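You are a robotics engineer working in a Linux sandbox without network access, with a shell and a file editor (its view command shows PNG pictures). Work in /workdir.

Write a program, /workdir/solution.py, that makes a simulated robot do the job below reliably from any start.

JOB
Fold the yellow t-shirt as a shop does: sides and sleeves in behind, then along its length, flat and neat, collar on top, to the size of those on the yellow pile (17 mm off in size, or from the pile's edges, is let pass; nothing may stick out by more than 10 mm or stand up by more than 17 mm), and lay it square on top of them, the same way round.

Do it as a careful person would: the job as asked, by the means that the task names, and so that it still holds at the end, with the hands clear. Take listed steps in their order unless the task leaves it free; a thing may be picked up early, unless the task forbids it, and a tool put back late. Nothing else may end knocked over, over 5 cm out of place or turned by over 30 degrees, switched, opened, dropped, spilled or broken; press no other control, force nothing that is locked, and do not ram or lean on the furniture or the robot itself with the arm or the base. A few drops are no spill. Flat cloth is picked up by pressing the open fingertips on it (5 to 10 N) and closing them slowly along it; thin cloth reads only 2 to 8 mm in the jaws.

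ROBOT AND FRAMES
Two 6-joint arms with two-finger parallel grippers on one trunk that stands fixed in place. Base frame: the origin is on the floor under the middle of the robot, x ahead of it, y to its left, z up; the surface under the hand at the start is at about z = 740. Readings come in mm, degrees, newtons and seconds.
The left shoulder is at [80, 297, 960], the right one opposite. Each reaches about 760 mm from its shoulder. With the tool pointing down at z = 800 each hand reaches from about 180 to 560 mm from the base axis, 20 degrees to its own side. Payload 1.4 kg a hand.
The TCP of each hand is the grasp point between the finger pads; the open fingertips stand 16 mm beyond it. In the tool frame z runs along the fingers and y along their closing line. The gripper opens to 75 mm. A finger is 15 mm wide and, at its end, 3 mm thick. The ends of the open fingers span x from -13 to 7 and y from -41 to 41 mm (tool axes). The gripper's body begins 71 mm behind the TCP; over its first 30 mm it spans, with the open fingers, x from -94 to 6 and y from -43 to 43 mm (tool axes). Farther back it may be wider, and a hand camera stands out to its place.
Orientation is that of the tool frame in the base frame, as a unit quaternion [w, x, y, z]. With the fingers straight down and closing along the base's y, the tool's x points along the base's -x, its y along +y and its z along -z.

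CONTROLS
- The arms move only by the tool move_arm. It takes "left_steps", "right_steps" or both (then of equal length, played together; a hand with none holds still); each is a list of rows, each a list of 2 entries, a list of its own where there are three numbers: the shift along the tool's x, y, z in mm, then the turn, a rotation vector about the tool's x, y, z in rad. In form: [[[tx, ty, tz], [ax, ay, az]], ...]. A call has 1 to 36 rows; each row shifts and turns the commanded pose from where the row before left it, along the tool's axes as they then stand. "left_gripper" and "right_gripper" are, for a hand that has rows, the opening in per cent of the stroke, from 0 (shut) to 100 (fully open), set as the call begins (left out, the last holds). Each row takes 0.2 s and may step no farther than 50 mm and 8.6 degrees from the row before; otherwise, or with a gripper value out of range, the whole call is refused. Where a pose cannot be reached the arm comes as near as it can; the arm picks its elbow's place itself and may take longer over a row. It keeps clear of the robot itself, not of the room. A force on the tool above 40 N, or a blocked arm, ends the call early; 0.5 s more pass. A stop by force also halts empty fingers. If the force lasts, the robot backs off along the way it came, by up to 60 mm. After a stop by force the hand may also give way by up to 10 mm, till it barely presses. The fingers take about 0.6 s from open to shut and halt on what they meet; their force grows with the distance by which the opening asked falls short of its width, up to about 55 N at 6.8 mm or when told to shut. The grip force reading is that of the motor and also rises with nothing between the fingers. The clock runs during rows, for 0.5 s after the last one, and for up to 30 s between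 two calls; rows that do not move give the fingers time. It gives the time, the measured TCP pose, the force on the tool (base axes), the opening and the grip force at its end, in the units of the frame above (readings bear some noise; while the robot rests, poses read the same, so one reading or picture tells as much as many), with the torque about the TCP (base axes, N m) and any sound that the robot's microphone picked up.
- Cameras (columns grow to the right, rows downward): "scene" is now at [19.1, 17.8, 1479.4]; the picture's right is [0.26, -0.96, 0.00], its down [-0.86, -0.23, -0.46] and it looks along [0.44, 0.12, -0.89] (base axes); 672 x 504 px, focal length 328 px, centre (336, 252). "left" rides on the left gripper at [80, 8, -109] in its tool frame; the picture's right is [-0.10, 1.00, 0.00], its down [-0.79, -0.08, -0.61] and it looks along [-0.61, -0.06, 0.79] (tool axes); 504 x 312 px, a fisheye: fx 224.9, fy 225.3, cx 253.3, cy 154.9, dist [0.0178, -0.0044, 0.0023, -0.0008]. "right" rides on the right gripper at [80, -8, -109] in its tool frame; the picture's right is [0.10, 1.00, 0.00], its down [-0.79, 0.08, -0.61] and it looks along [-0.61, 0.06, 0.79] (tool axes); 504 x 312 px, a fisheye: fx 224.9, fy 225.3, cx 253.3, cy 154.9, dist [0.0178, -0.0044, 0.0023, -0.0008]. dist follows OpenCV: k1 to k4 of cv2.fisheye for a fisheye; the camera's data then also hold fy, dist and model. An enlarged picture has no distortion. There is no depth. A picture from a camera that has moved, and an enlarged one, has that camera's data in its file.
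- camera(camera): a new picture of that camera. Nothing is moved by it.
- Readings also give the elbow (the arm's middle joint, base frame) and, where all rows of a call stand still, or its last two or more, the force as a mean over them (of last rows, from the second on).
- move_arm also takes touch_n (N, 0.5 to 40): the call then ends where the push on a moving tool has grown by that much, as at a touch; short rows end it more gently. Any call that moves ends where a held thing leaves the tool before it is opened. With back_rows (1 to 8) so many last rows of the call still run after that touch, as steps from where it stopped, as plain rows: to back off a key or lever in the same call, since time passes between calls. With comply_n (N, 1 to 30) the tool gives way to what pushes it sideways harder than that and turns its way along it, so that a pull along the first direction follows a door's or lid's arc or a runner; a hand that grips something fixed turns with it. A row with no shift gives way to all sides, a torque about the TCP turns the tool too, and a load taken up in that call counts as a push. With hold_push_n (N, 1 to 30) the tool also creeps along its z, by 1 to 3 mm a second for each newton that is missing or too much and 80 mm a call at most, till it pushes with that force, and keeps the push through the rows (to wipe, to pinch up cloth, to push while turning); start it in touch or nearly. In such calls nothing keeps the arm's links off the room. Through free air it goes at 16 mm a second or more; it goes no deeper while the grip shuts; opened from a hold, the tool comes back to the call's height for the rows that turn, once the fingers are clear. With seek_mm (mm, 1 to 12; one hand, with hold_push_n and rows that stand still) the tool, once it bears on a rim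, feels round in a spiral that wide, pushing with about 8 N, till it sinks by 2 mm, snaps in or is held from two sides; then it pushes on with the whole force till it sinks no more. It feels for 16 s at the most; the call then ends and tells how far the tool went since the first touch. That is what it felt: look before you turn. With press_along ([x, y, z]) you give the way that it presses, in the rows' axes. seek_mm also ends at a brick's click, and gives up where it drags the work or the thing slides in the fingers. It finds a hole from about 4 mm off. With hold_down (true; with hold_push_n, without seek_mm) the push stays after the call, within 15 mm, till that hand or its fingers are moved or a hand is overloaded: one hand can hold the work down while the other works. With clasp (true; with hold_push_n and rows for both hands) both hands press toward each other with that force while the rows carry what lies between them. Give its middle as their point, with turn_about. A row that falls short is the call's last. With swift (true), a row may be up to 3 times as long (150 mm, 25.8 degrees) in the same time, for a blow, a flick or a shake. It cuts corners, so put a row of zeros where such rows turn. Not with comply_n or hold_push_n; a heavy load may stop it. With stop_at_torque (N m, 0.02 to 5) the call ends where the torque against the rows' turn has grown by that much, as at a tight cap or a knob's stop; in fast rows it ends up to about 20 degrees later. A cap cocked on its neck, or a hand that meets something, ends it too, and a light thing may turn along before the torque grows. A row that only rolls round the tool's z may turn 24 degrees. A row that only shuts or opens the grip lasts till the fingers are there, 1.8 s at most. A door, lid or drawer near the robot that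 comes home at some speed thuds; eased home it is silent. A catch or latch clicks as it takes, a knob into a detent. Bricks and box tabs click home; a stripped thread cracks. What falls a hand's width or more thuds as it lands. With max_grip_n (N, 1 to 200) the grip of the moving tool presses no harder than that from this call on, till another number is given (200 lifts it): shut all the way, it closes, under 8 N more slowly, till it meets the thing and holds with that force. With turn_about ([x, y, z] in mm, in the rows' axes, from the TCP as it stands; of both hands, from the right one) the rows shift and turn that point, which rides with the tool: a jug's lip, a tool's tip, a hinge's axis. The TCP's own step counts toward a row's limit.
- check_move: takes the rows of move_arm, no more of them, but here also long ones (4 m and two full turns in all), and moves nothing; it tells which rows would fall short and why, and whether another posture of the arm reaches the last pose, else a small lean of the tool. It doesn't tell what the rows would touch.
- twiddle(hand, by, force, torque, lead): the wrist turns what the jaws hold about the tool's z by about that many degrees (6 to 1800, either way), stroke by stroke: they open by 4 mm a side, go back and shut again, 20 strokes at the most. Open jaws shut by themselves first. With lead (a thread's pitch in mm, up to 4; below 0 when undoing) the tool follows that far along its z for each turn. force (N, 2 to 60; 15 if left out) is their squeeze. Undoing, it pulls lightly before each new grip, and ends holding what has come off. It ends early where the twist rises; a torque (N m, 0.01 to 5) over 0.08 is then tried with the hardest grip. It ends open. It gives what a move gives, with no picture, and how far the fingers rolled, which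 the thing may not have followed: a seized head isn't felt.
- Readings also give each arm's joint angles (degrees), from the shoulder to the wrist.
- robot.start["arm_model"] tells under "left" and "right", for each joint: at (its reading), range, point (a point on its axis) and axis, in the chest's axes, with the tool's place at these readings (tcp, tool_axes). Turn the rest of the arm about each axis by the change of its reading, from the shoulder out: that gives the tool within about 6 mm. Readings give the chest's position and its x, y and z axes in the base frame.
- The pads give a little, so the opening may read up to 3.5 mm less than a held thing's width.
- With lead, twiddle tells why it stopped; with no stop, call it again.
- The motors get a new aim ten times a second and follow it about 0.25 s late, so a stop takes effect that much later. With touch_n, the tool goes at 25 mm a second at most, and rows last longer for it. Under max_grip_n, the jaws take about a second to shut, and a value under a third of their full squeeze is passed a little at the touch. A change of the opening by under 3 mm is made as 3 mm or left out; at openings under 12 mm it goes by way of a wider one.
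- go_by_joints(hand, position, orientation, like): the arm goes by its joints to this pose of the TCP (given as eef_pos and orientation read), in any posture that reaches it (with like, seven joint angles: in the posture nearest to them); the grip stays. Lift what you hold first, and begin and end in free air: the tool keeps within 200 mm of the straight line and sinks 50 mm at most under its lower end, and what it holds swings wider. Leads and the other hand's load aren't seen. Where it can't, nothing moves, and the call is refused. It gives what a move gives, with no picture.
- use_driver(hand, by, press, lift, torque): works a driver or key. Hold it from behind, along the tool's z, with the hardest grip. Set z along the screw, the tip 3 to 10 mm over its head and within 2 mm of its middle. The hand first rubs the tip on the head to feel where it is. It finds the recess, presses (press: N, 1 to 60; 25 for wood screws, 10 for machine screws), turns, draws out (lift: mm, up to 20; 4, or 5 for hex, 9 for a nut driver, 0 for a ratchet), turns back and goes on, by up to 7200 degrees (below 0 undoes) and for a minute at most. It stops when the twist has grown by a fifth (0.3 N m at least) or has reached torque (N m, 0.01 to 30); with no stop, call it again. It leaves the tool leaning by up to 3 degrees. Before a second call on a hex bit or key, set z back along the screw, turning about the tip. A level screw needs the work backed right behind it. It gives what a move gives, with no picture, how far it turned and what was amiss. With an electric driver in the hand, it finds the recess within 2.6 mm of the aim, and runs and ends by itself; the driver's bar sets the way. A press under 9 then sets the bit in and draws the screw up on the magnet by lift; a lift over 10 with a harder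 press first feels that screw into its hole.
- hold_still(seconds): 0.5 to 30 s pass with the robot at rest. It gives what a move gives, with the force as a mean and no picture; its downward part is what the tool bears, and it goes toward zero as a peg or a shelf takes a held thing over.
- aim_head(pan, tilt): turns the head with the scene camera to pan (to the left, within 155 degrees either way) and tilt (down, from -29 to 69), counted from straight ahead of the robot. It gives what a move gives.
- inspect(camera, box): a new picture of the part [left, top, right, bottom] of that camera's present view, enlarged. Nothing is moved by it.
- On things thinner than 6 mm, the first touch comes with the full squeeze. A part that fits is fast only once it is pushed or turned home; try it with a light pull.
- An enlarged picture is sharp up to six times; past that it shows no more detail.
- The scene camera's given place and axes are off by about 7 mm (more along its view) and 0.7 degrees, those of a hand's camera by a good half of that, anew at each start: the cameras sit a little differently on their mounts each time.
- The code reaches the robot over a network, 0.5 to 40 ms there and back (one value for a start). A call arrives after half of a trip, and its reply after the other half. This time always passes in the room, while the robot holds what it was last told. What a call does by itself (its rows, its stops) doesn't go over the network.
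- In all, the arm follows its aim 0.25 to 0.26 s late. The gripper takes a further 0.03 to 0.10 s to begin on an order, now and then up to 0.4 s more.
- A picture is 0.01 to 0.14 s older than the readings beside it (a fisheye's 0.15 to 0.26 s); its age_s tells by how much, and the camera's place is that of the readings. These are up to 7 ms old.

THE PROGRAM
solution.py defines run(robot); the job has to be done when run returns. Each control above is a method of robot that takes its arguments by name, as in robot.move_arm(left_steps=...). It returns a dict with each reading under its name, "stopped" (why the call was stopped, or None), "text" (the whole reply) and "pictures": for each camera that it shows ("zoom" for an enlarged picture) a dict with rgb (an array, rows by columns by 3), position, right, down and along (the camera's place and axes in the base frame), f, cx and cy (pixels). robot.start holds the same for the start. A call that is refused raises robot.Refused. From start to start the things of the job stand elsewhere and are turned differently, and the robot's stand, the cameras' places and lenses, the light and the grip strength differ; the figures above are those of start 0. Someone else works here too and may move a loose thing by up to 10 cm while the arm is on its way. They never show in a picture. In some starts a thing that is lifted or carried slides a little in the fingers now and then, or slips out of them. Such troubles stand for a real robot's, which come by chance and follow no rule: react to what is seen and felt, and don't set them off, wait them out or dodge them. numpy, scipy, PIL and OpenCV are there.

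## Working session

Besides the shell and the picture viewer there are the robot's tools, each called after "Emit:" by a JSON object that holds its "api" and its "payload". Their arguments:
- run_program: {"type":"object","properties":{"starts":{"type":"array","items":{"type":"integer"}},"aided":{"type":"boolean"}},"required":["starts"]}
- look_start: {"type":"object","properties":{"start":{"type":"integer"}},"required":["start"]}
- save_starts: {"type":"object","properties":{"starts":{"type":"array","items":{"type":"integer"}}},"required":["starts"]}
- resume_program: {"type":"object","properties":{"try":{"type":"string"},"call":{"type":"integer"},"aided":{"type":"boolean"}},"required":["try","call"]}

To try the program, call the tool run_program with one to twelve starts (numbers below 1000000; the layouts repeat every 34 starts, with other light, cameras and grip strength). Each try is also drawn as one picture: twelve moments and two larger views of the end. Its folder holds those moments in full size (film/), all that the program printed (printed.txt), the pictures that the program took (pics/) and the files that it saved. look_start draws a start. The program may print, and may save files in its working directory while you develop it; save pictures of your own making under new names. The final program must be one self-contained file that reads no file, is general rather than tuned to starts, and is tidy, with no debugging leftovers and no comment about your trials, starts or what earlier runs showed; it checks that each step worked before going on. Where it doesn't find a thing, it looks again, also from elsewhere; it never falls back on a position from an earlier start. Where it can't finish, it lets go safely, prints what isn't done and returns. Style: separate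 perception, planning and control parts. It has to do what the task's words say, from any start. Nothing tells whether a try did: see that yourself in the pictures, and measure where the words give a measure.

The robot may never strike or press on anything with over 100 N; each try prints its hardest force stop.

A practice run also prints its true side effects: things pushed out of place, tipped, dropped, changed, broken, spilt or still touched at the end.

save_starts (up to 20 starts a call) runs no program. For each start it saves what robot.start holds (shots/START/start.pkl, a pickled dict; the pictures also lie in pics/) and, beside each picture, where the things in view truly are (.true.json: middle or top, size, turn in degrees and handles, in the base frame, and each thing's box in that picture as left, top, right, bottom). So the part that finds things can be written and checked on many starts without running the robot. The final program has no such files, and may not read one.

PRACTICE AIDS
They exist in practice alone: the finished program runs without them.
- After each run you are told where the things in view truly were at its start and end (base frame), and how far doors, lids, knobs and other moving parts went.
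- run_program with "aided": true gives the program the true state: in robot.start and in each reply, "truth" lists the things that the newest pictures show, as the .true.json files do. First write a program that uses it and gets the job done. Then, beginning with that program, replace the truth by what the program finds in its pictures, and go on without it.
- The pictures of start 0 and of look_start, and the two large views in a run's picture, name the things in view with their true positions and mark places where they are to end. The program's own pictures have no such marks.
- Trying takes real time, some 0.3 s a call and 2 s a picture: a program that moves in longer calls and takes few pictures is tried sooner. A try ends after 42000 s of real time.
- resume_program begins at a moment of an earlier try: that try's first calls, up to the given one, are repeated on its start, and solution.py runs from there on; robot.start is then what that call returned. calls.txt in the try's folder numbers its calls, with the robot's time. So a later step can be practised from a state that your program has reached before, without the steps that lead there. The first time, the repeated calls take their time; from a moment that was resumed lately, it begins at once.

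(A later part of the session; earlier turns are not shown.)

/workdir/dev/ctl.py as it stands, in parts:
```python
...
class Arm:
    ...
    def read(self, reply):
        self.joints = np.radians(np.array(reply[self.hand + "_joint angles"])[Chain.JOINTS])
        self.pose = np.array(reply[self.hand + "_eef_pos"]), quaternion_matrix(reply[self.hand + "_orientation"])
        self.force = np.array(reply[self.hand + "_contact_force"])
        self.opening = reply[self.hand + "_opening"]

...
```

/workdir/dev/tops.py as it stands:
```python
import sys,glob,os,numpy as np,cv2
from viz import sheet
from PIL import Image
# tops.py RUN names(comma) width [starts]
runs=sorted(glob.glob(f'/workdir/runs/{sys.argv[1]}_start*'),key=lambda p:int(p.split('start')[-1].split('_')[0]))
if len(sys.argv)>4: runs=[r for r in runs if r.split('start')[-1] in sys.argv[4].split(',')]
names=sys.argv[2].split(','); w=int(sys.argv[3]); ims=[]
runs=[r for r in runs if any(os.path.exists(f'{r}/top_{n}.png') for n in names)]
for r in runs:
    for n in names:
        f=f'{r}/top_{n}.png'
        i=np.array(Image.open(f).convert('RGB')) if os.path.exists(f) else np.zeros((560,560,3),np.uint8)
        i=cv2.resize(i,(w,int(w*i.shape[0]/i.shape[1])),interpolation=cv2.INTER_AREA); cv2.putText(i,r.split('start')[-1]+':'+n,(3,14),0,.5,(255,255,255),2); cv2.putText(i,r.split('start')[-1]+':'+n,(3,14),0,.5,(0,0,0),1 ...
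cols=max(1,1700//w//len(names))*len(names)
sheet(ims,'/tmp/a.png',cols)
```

View /tmp/a.png

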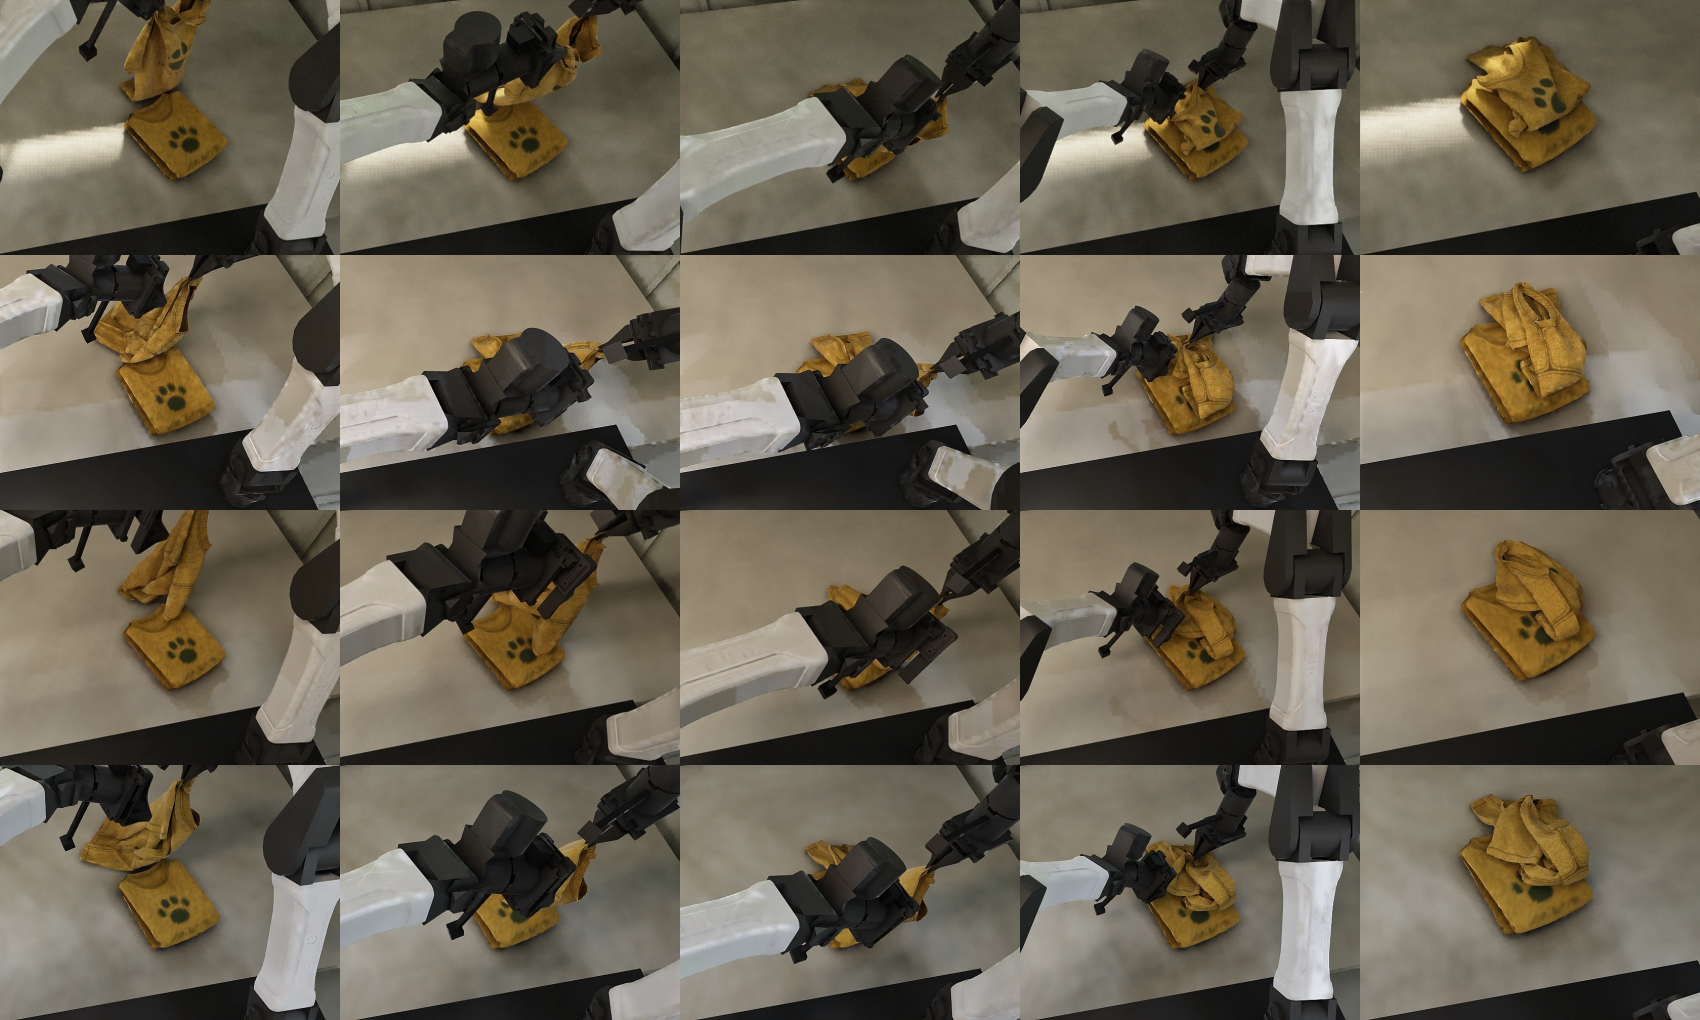

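```bash
cd /workdir/runs; for s in 0 39 76 113 150 187 225 261 336 376; do echo "== $s"; awk '/^3:/{f=1} f' 013_start$s/log.txt | grep -vE "SLAB|sees|PILE|hard" | awk '/^\[stood/{exit} {print}' | grep -E "^3:|landed|lifted|  [lr] tip|TRUTH" | sed 's/array//g; s/corners \[\[.*//; s/ F=\[[^]]*\]//' | tr -s ' ' | cut -c1-170 | grep -vE "^3:" | awk '/landed/{print} /lifted/{g=1} g&&/tip/{n++; if(n<=2) print}'; done
```

```text
== 0
 landed {'left': (([ 17.4, -10.3, -0.3]), 0.0), 'right': (([9.9, 9.7, 0.3]), 3.6)}
 landed {'left': (([21.1, -8. , -1.6]), 0.9)}
 l tip=[ 436.5 -231.4 1091.3] e=[ 5.9 -2.1 -1.7] h/l/t=-87/68/6 o=0.6
 r tip=[ 441.5 -341.3 1087.3] e=[-7.8 -1.9 -5.7] h/l/t=-87/9/22 o=3.4
== 39
 landed {'left': (([ 47.2, -31.6, 9.5]), 13.4), 'right': (([17.1, 7.9, 2.4]), 4.2)}
 l tip=[ 484.8 -232.2 1089.6] e=[ 10.9 -19.4 -3.4] h/l/t=-82/84/2 o=0.0
 r tip=[ 519.3 -316.4 1086.2] e=[-11.3 3.6 -6.8] h/l/t=-75/14/23 o=4.0
== 76
 landed {'left': (([ 16.2, -10.8, 1.2]), 0.0), 'right': (([11.5, 12.5, -1.2]), 4.3)}
 landed {'left': (([15.8, -9.2, 0.2]), 0.0)}
 landed {'left': (([ 17.3, -14.8, -1.7]), 0.0)}
 l tip=[ 468.5 -181.5 1088.7] e=[12.2 -9.8 -4.3] h/l/t=-75/75/3 o=69.8
 r tip=[ 510.5 -294.1 1096.2] e=[-15.1 -10.4 3.2] h/l/t=-70/2/26 o=4.0
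== 113
 landed {'left': (([ 18.9, -12. , 4.4]), 2.2), 'right': (([10.6, 11.2, 7.8]), 3.3)}
 l tip=[ 481.4 -183.9 1101.4] e=[ 4.4 -1.8 8.4] h/l/t=-58/63/3 o=2.2
 r tip=[ 537.1 -288.4 1079.6] e=[-11.2 -6.5 -13.4] h/l/t=-84/3/24 o=3.3
== 150
 landed {'left': (([13.8, -6.9, 0.8]), 2.4), 'right': (([11.9, 10. , -0.4]), 4.2)}
 l tip=[ 383.4 -168.5 1088.7] e=[ 1.4 -4.7 -4.3] h/l/t=-86/60/2 o=2.6
 r tip=[ 411.9 -283.2 1090.5] e=[-9.6 4.5 -2.5] h/l/t=-87/-3/21 o=4.2
== 187
 landed {'left': (([ 17.8, -12.8, 3.2]), 2.0), 'right': (([ -2.3, 4. , -16.6]), 2.6)}
 l tip=[ 455.8 -201.5 1081.6] e=[ 12.3 -10. -11.4] h/l/t=-70/77/3 o=2.0
 r tip=[ 475.3 -289.4 1084. ] e=[-16.6 1.8 -9. ] h/l/t=-76/3/22 o=2.6
== 225
 landed {'left': (([5.8, 0.9, 5.7]), 0.0), 'right': (([ 2.3, 10.2, 2.4]), 4.3)}
 landed {'left': (([ 23.9, -11.2, 7.2]), 0.9)}
 l tip=[ 410. -208.6 1030.4] e=[ 2.1 -9.6 -2.6] h/l/t=-77/69/-4 o=0.9
 r tip=[ 434.9 -296. 1035.2] e=[-17.1 3.3 2.2] h/l/t=-78/-1/12 o=4.0
== 261
 landed {'left': (([12.8, -7.3, -4.1]), 1.7), 'right': (([11.7, 8.3, -0.2]), 4.2)}
 l tip=[ 439.6 -210.4 1020.4] e=[0. 0. 0.] h/l/t=-70/72/4 o=0.0
 r tip=[ 462.5 -295. 1027.1] e=[0. 0. 0.] h/l/t=-78/-4/14 o=3.9
== 336
 landed {'left': (([ 13.2, -11.9, 2.9]), 7.4), 'right': (([15.3, 9.2, -4.9]), 2.1)}
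 l tip=[ 564.4 -202.5 1028.8] e=[ 29.7 -27.6 -4.2] h/l/t=-66/93/-5 o=0.0
 r tip=[ 607.1 -282.9 1030.3] e=[-5.8 0. -2.7] h/l/t=-74/10/27 o=2.1
== 376
 landed {'left': (([ 6.8, 4.5, 10.7]), 22.4), 'right': (([5.7, 8. , 9.7]), 11.2)}
 l tip=[ 487.6 -174.5 1027. ] e=[ 4.1 -5.2 -6. ] h/l/t=-76/65/-3 o=22.4
 r tip=[ 536.4 -296.3 1028.4] e=[-6.3 1.1 -4.6] h/l/t=-72/9/16 o=4.1
```

```bash
cd /workdir/runs; cat > /tmp/tow.py <<'E'
import sys,re,numpy as np,json
np.set_printoptions(precision=0,suppress=True,linewidth=200)
for s in sys.argv[2:]:
    L=open(f'/workdir/runs/{sys.argv[1]}_start{s}/log.txt').read().split('\n')
    i=[k for k,l in enumerate(L) if l.startswith('3:')][0]
    p=[l for l in L[:i] if l.startswith('PILE')][-1]; x,y,a=map(float,re.findall(r'-?\d+\.?\d*',p)[:3]); u=np.array([np.cos(np.radians(a)),np.sin(np.radians(a))]); R=np.array([u,[-u[1],u[0]]]).T; o=np.array([x,y])-114.5*u
    loc=lambda P:np.c_[(np.array(P)[:,:2]-o)@R,np.array(P)[:,2]-773]
    print('==',s,p); tips=[]
    for l in L[i:]:
        if ' push ' in l: break
        if l.startswith('['): tag=l.split(']')[0][1:]; tips=[]
        if ' tip=' in l: tips.append(list(map(float,re.findall(r'-?\d+\.?\d*',l)[:3])))
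        if 'TRUTH' in l:
            own=json.loads(re.search(r'own (\[\[.*?\]\])',l)[1]); neck=json.loads(re.search(r'neck (\[.*?\])',l)[1])
            print(f'{tag:7s} tips',*loc(tips),'hem',*loc(own[:2]),'sleeves',*loc(own[2:]),'neck',*loc([neck]))
E
python3 /tmp/tow.py 013 113 150 187 | tr -s ' ' | sed 's/\.//g'; ls 013_start150/film; grep -E "lifted|towed|stood|turned" 013_start150/log.txt 013_start113/log.txt
```

```text
== 113 PILE [ 4194 -2578] 246 share 100
lifted tips [202 41 328] [209 -77 307] hem [317 -25 -28] [276 -47 -18] sleeves [186 2 238] [221 89 165] neck [187 8 305]
towed tips [ 69 6 310] [103 -76 324] hem [281 -27 -29] [242 -44 -14] sleeves [ 81 -42 244] [136 49 161] neck [ 62 -31 285]
stood tips [-23 43 192] [ -0 -68 204] hem [278 -30 -29] [245 -48 -11] sleeves [-23 -10 129] [53 80 34] neck [-37 11 166]
turned tips [166 37 30] [187 -74 28] hem [278 -30 -29] [245 -48 -11] sleeves [136 -8 38] [71 84 13] neck [178 12 28]
laid tips [166 37 30] [187 -74 28] hem [278 -31 -29] [246 -48 -12] sleeves [145 -7 42] [71 84 13] neck [186 16 23]
== 150 PILE [ 3054 -2237] 63 share 100
lifted tips [198 46 316] [214 -71 318] hem [308 15 -21] [317 -10 -26] sleeves [208 38 247] [170 87 110] neck [186 1 327]
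towed tips [ 61 43 318] [ 87 -74 322] hem [257 -27 -25] [241 -57 -22] sleeves [ 85 35 256] [ 29 80 111] neck [ 51 -5 326]
stood tips [-24 44 204] [ 1 -72 215] hem [257 -28 -19] [249 -53 -18] sleeves [ 12 32 147] [-25 83 1] neck [-30 -3 213]
turned tips [164 53 23] [188 -73 30] hem [255 -28 -20] [251 -59 -16] sleeves [179 -7 16] [-28 83 18] neck [162 6 35]
laid tips [164 53 23] [188 -73 30] hem [256 -27 -21] [251 -59 -17] sleeves [178 -7 18] [-8 89 37] neck [214 10 30]
== 187 PILE [ 375 -2661] 203 share 100
lifted tips [213 33 309] [200 -57 311] hem [317 18 -20] [318 2 -18] sleeves [198 22 257] [242 70 168] neck [163 11 311]
towed tips [ 66 34 312] [ 77 -62 321] hem [263 -24 -10] [247 -45 -11] sleeves [ 65 15 236] [ 80 64 161] neck [ 28 0 308]
stood tips [-14 41 207] [ -0 -64 215] hem [264 -25 -1] [251 -45 -19] sleeves [ -6 19 131] [28 71 55] neck [-26 5 213]
turned tips [172 40 24] [180 -61 28] hem [262 -26 -2] [250 -47 -19] sleeves [138 21 30] [60 80 16] neck [160 12 44]
laid tips [172 40 24] [180 -61 28] hem [261 -25 -5] [251 -47 -19] sleeves [139 23 35] [60 80 15] neck [218 27 22]
00_0s.png
01_13s.png
02_32s.png
03_43s.png
04_61s.png
05_80s.png
06_96s.png
07_120s.png
08_134s.png
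09_158s.png
10_192s.png
11_206s.png
013_start150/log.txt:[lifted] t=148.4 real=1998 gap=31
013_start150/log.txt:[towed] t=151.1 real=2085 gap=33
013_start150/log.txt:[stood] t=153.5 real=2154 gap=32
013_start150/log.txt:[turned] t=158.1 real=2271 gap=40
013_start113/log.txt:[lifted] t=149.4 real=2365 gap=39
013_start113/log.txt:[towed] t=153.0 real=2432 gap=43
013_start113/log.txt:[stood] t=155.9 real=2494 gap=36
013_start113/log.txt:[turned] t=160.1 real=2616 gap=35
```

```bash
cd /workdir/dev
python3 tops.py 011 4,5 280
```

```text
(no output)
```

View /tmp/a.png

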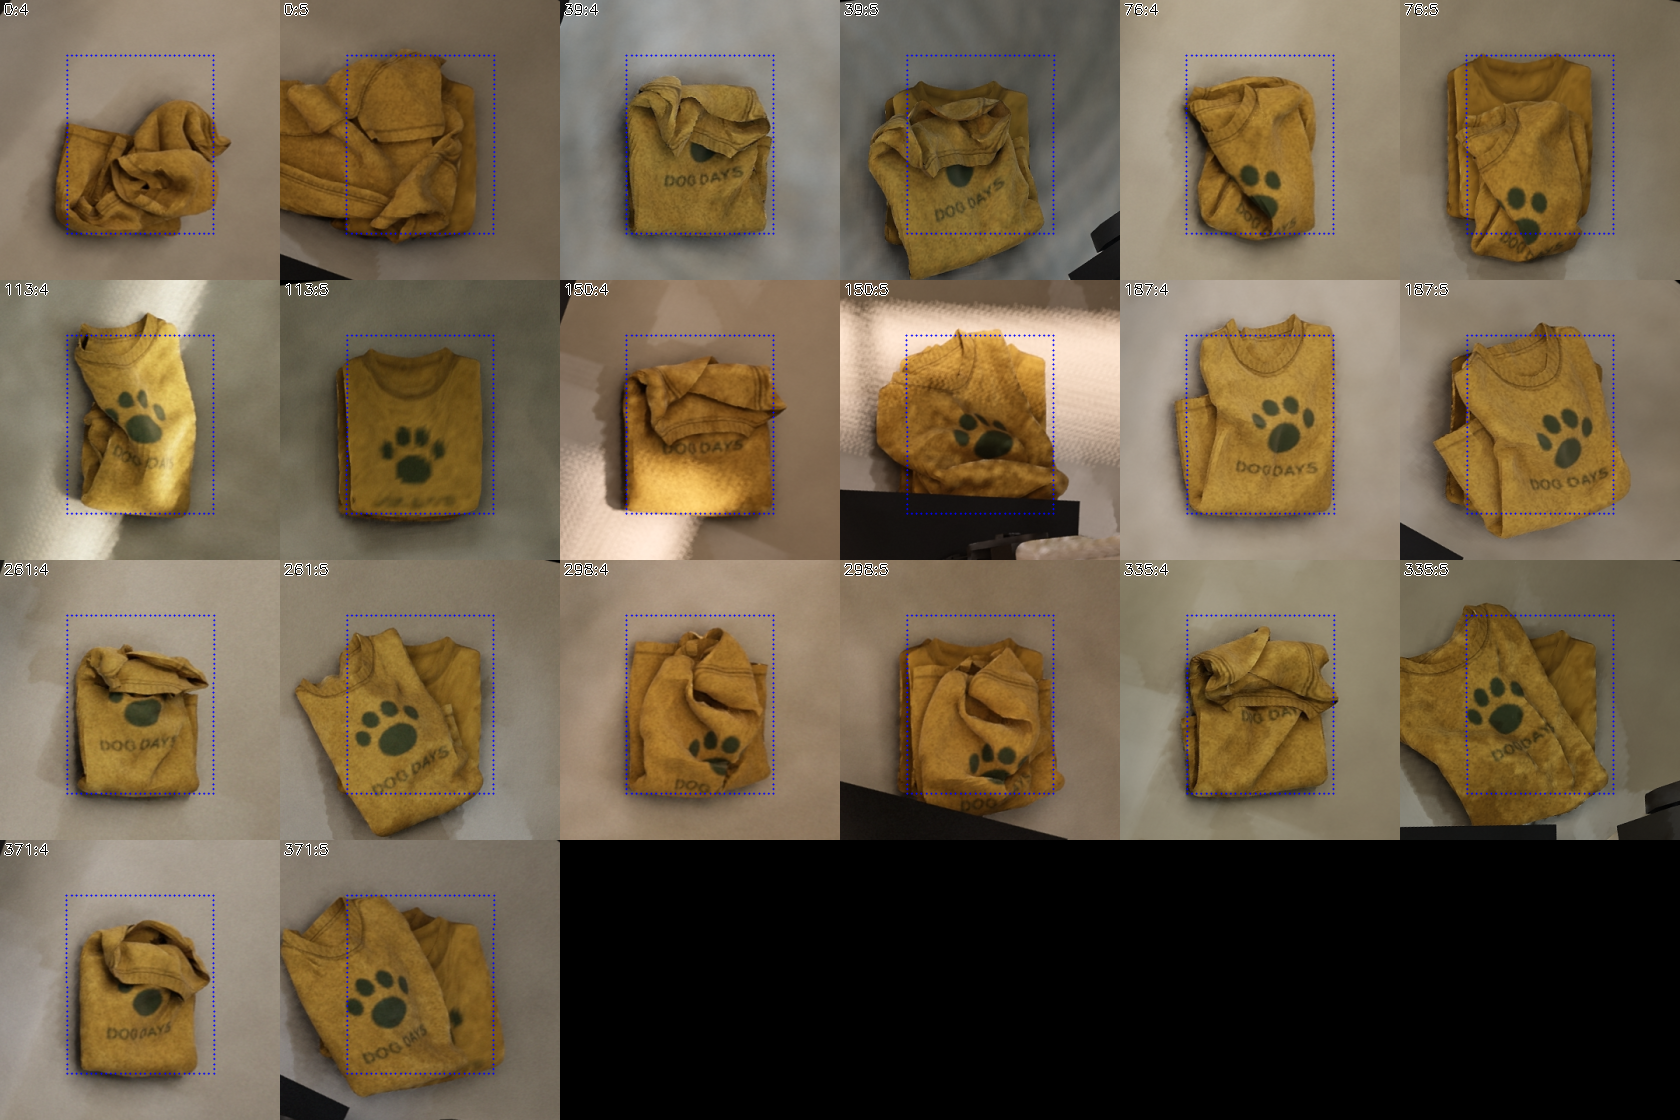

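```bash
cd /workdir; ls dev; wc -l dev/*.py
```

```text
base.py
coll.pkl
ctl.py
ctl0.py
dbg.py
fake.py
fit1.py
fit2.py
fit3.py
fit4.py
fit5.py
fit6.py
fit7.py
fit8.py
fit9.py
head.py
job0.py
job1.py
job2.py
kin.py
kin0.py
mk.sh
p2.py
p3.py
p4.py
p5.py
p6.py
p7.py
p8.py
p9.py
p9a.py
per.py
per2.py
probe1.py
reach.py
t1.py
t10.py
t11.py
t12.py
t13.py
t14.py
t15.py
t16.py
t17.py
t18.py
t2.py
t3.py
t4.py
t5.py
t6.py
t7.py
t8.py
t9.py
tops.py
viz.py
zs.py
    49 dev/base.py
   267 dev/ctl.py
    78 dev/ctl0.py
    24 dev/dbg.py
    51 dev/fake.py
    25 dev/fit1.py
    26 dev/fit2.py
    22 dev/fit3.py
    14 dev/fit4.py
    21 dev/fit5.py
    30 dev/fit6.py
    23 dev/fit7.py
    18 dev/fit8.py
    22 dev/fit9.py
     9 dev/head.py
   124 dev/job0.py
   182 dev/job1.py
   263 dev/job2.py
   185 dev/kin.py
   143 dev/kin0.py
    21 dev/p2.py
    22 dev/p3.py
    23 dev/p4.py
   137 dev/p5.py
    41 dev/p6.py
    26 dev/p7.py
    38 dev/p8.py
    51 dev/p9.py
    18 dev/p9a.py
   358 dev/per.py
    57 dev/per2.py
    20 dev/probe1.py
    17 dev/reach.py
    19 dev/t1.py
    16 dev/t10.py
    15 dev/t11.py
    16 dev/t12.py
    13 dev/t13.py
    16 dev/t14.py
    12 dev/t15.py
    18 dev/t16.py
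    19 dev/t17.py
    15 dev/t18.py
    21 dev/t2.py
    19 dev/t3.py
    22 dev/t4.py
     8 dev/t5.py
    10 dev/t6.py
    26 dev/t7.py
     6 dev/t8.py
    11 dev/t9.py
    15 dev/tops.py
    54 dev/viz.py
    11 dev/zs.py
  2767 total
```

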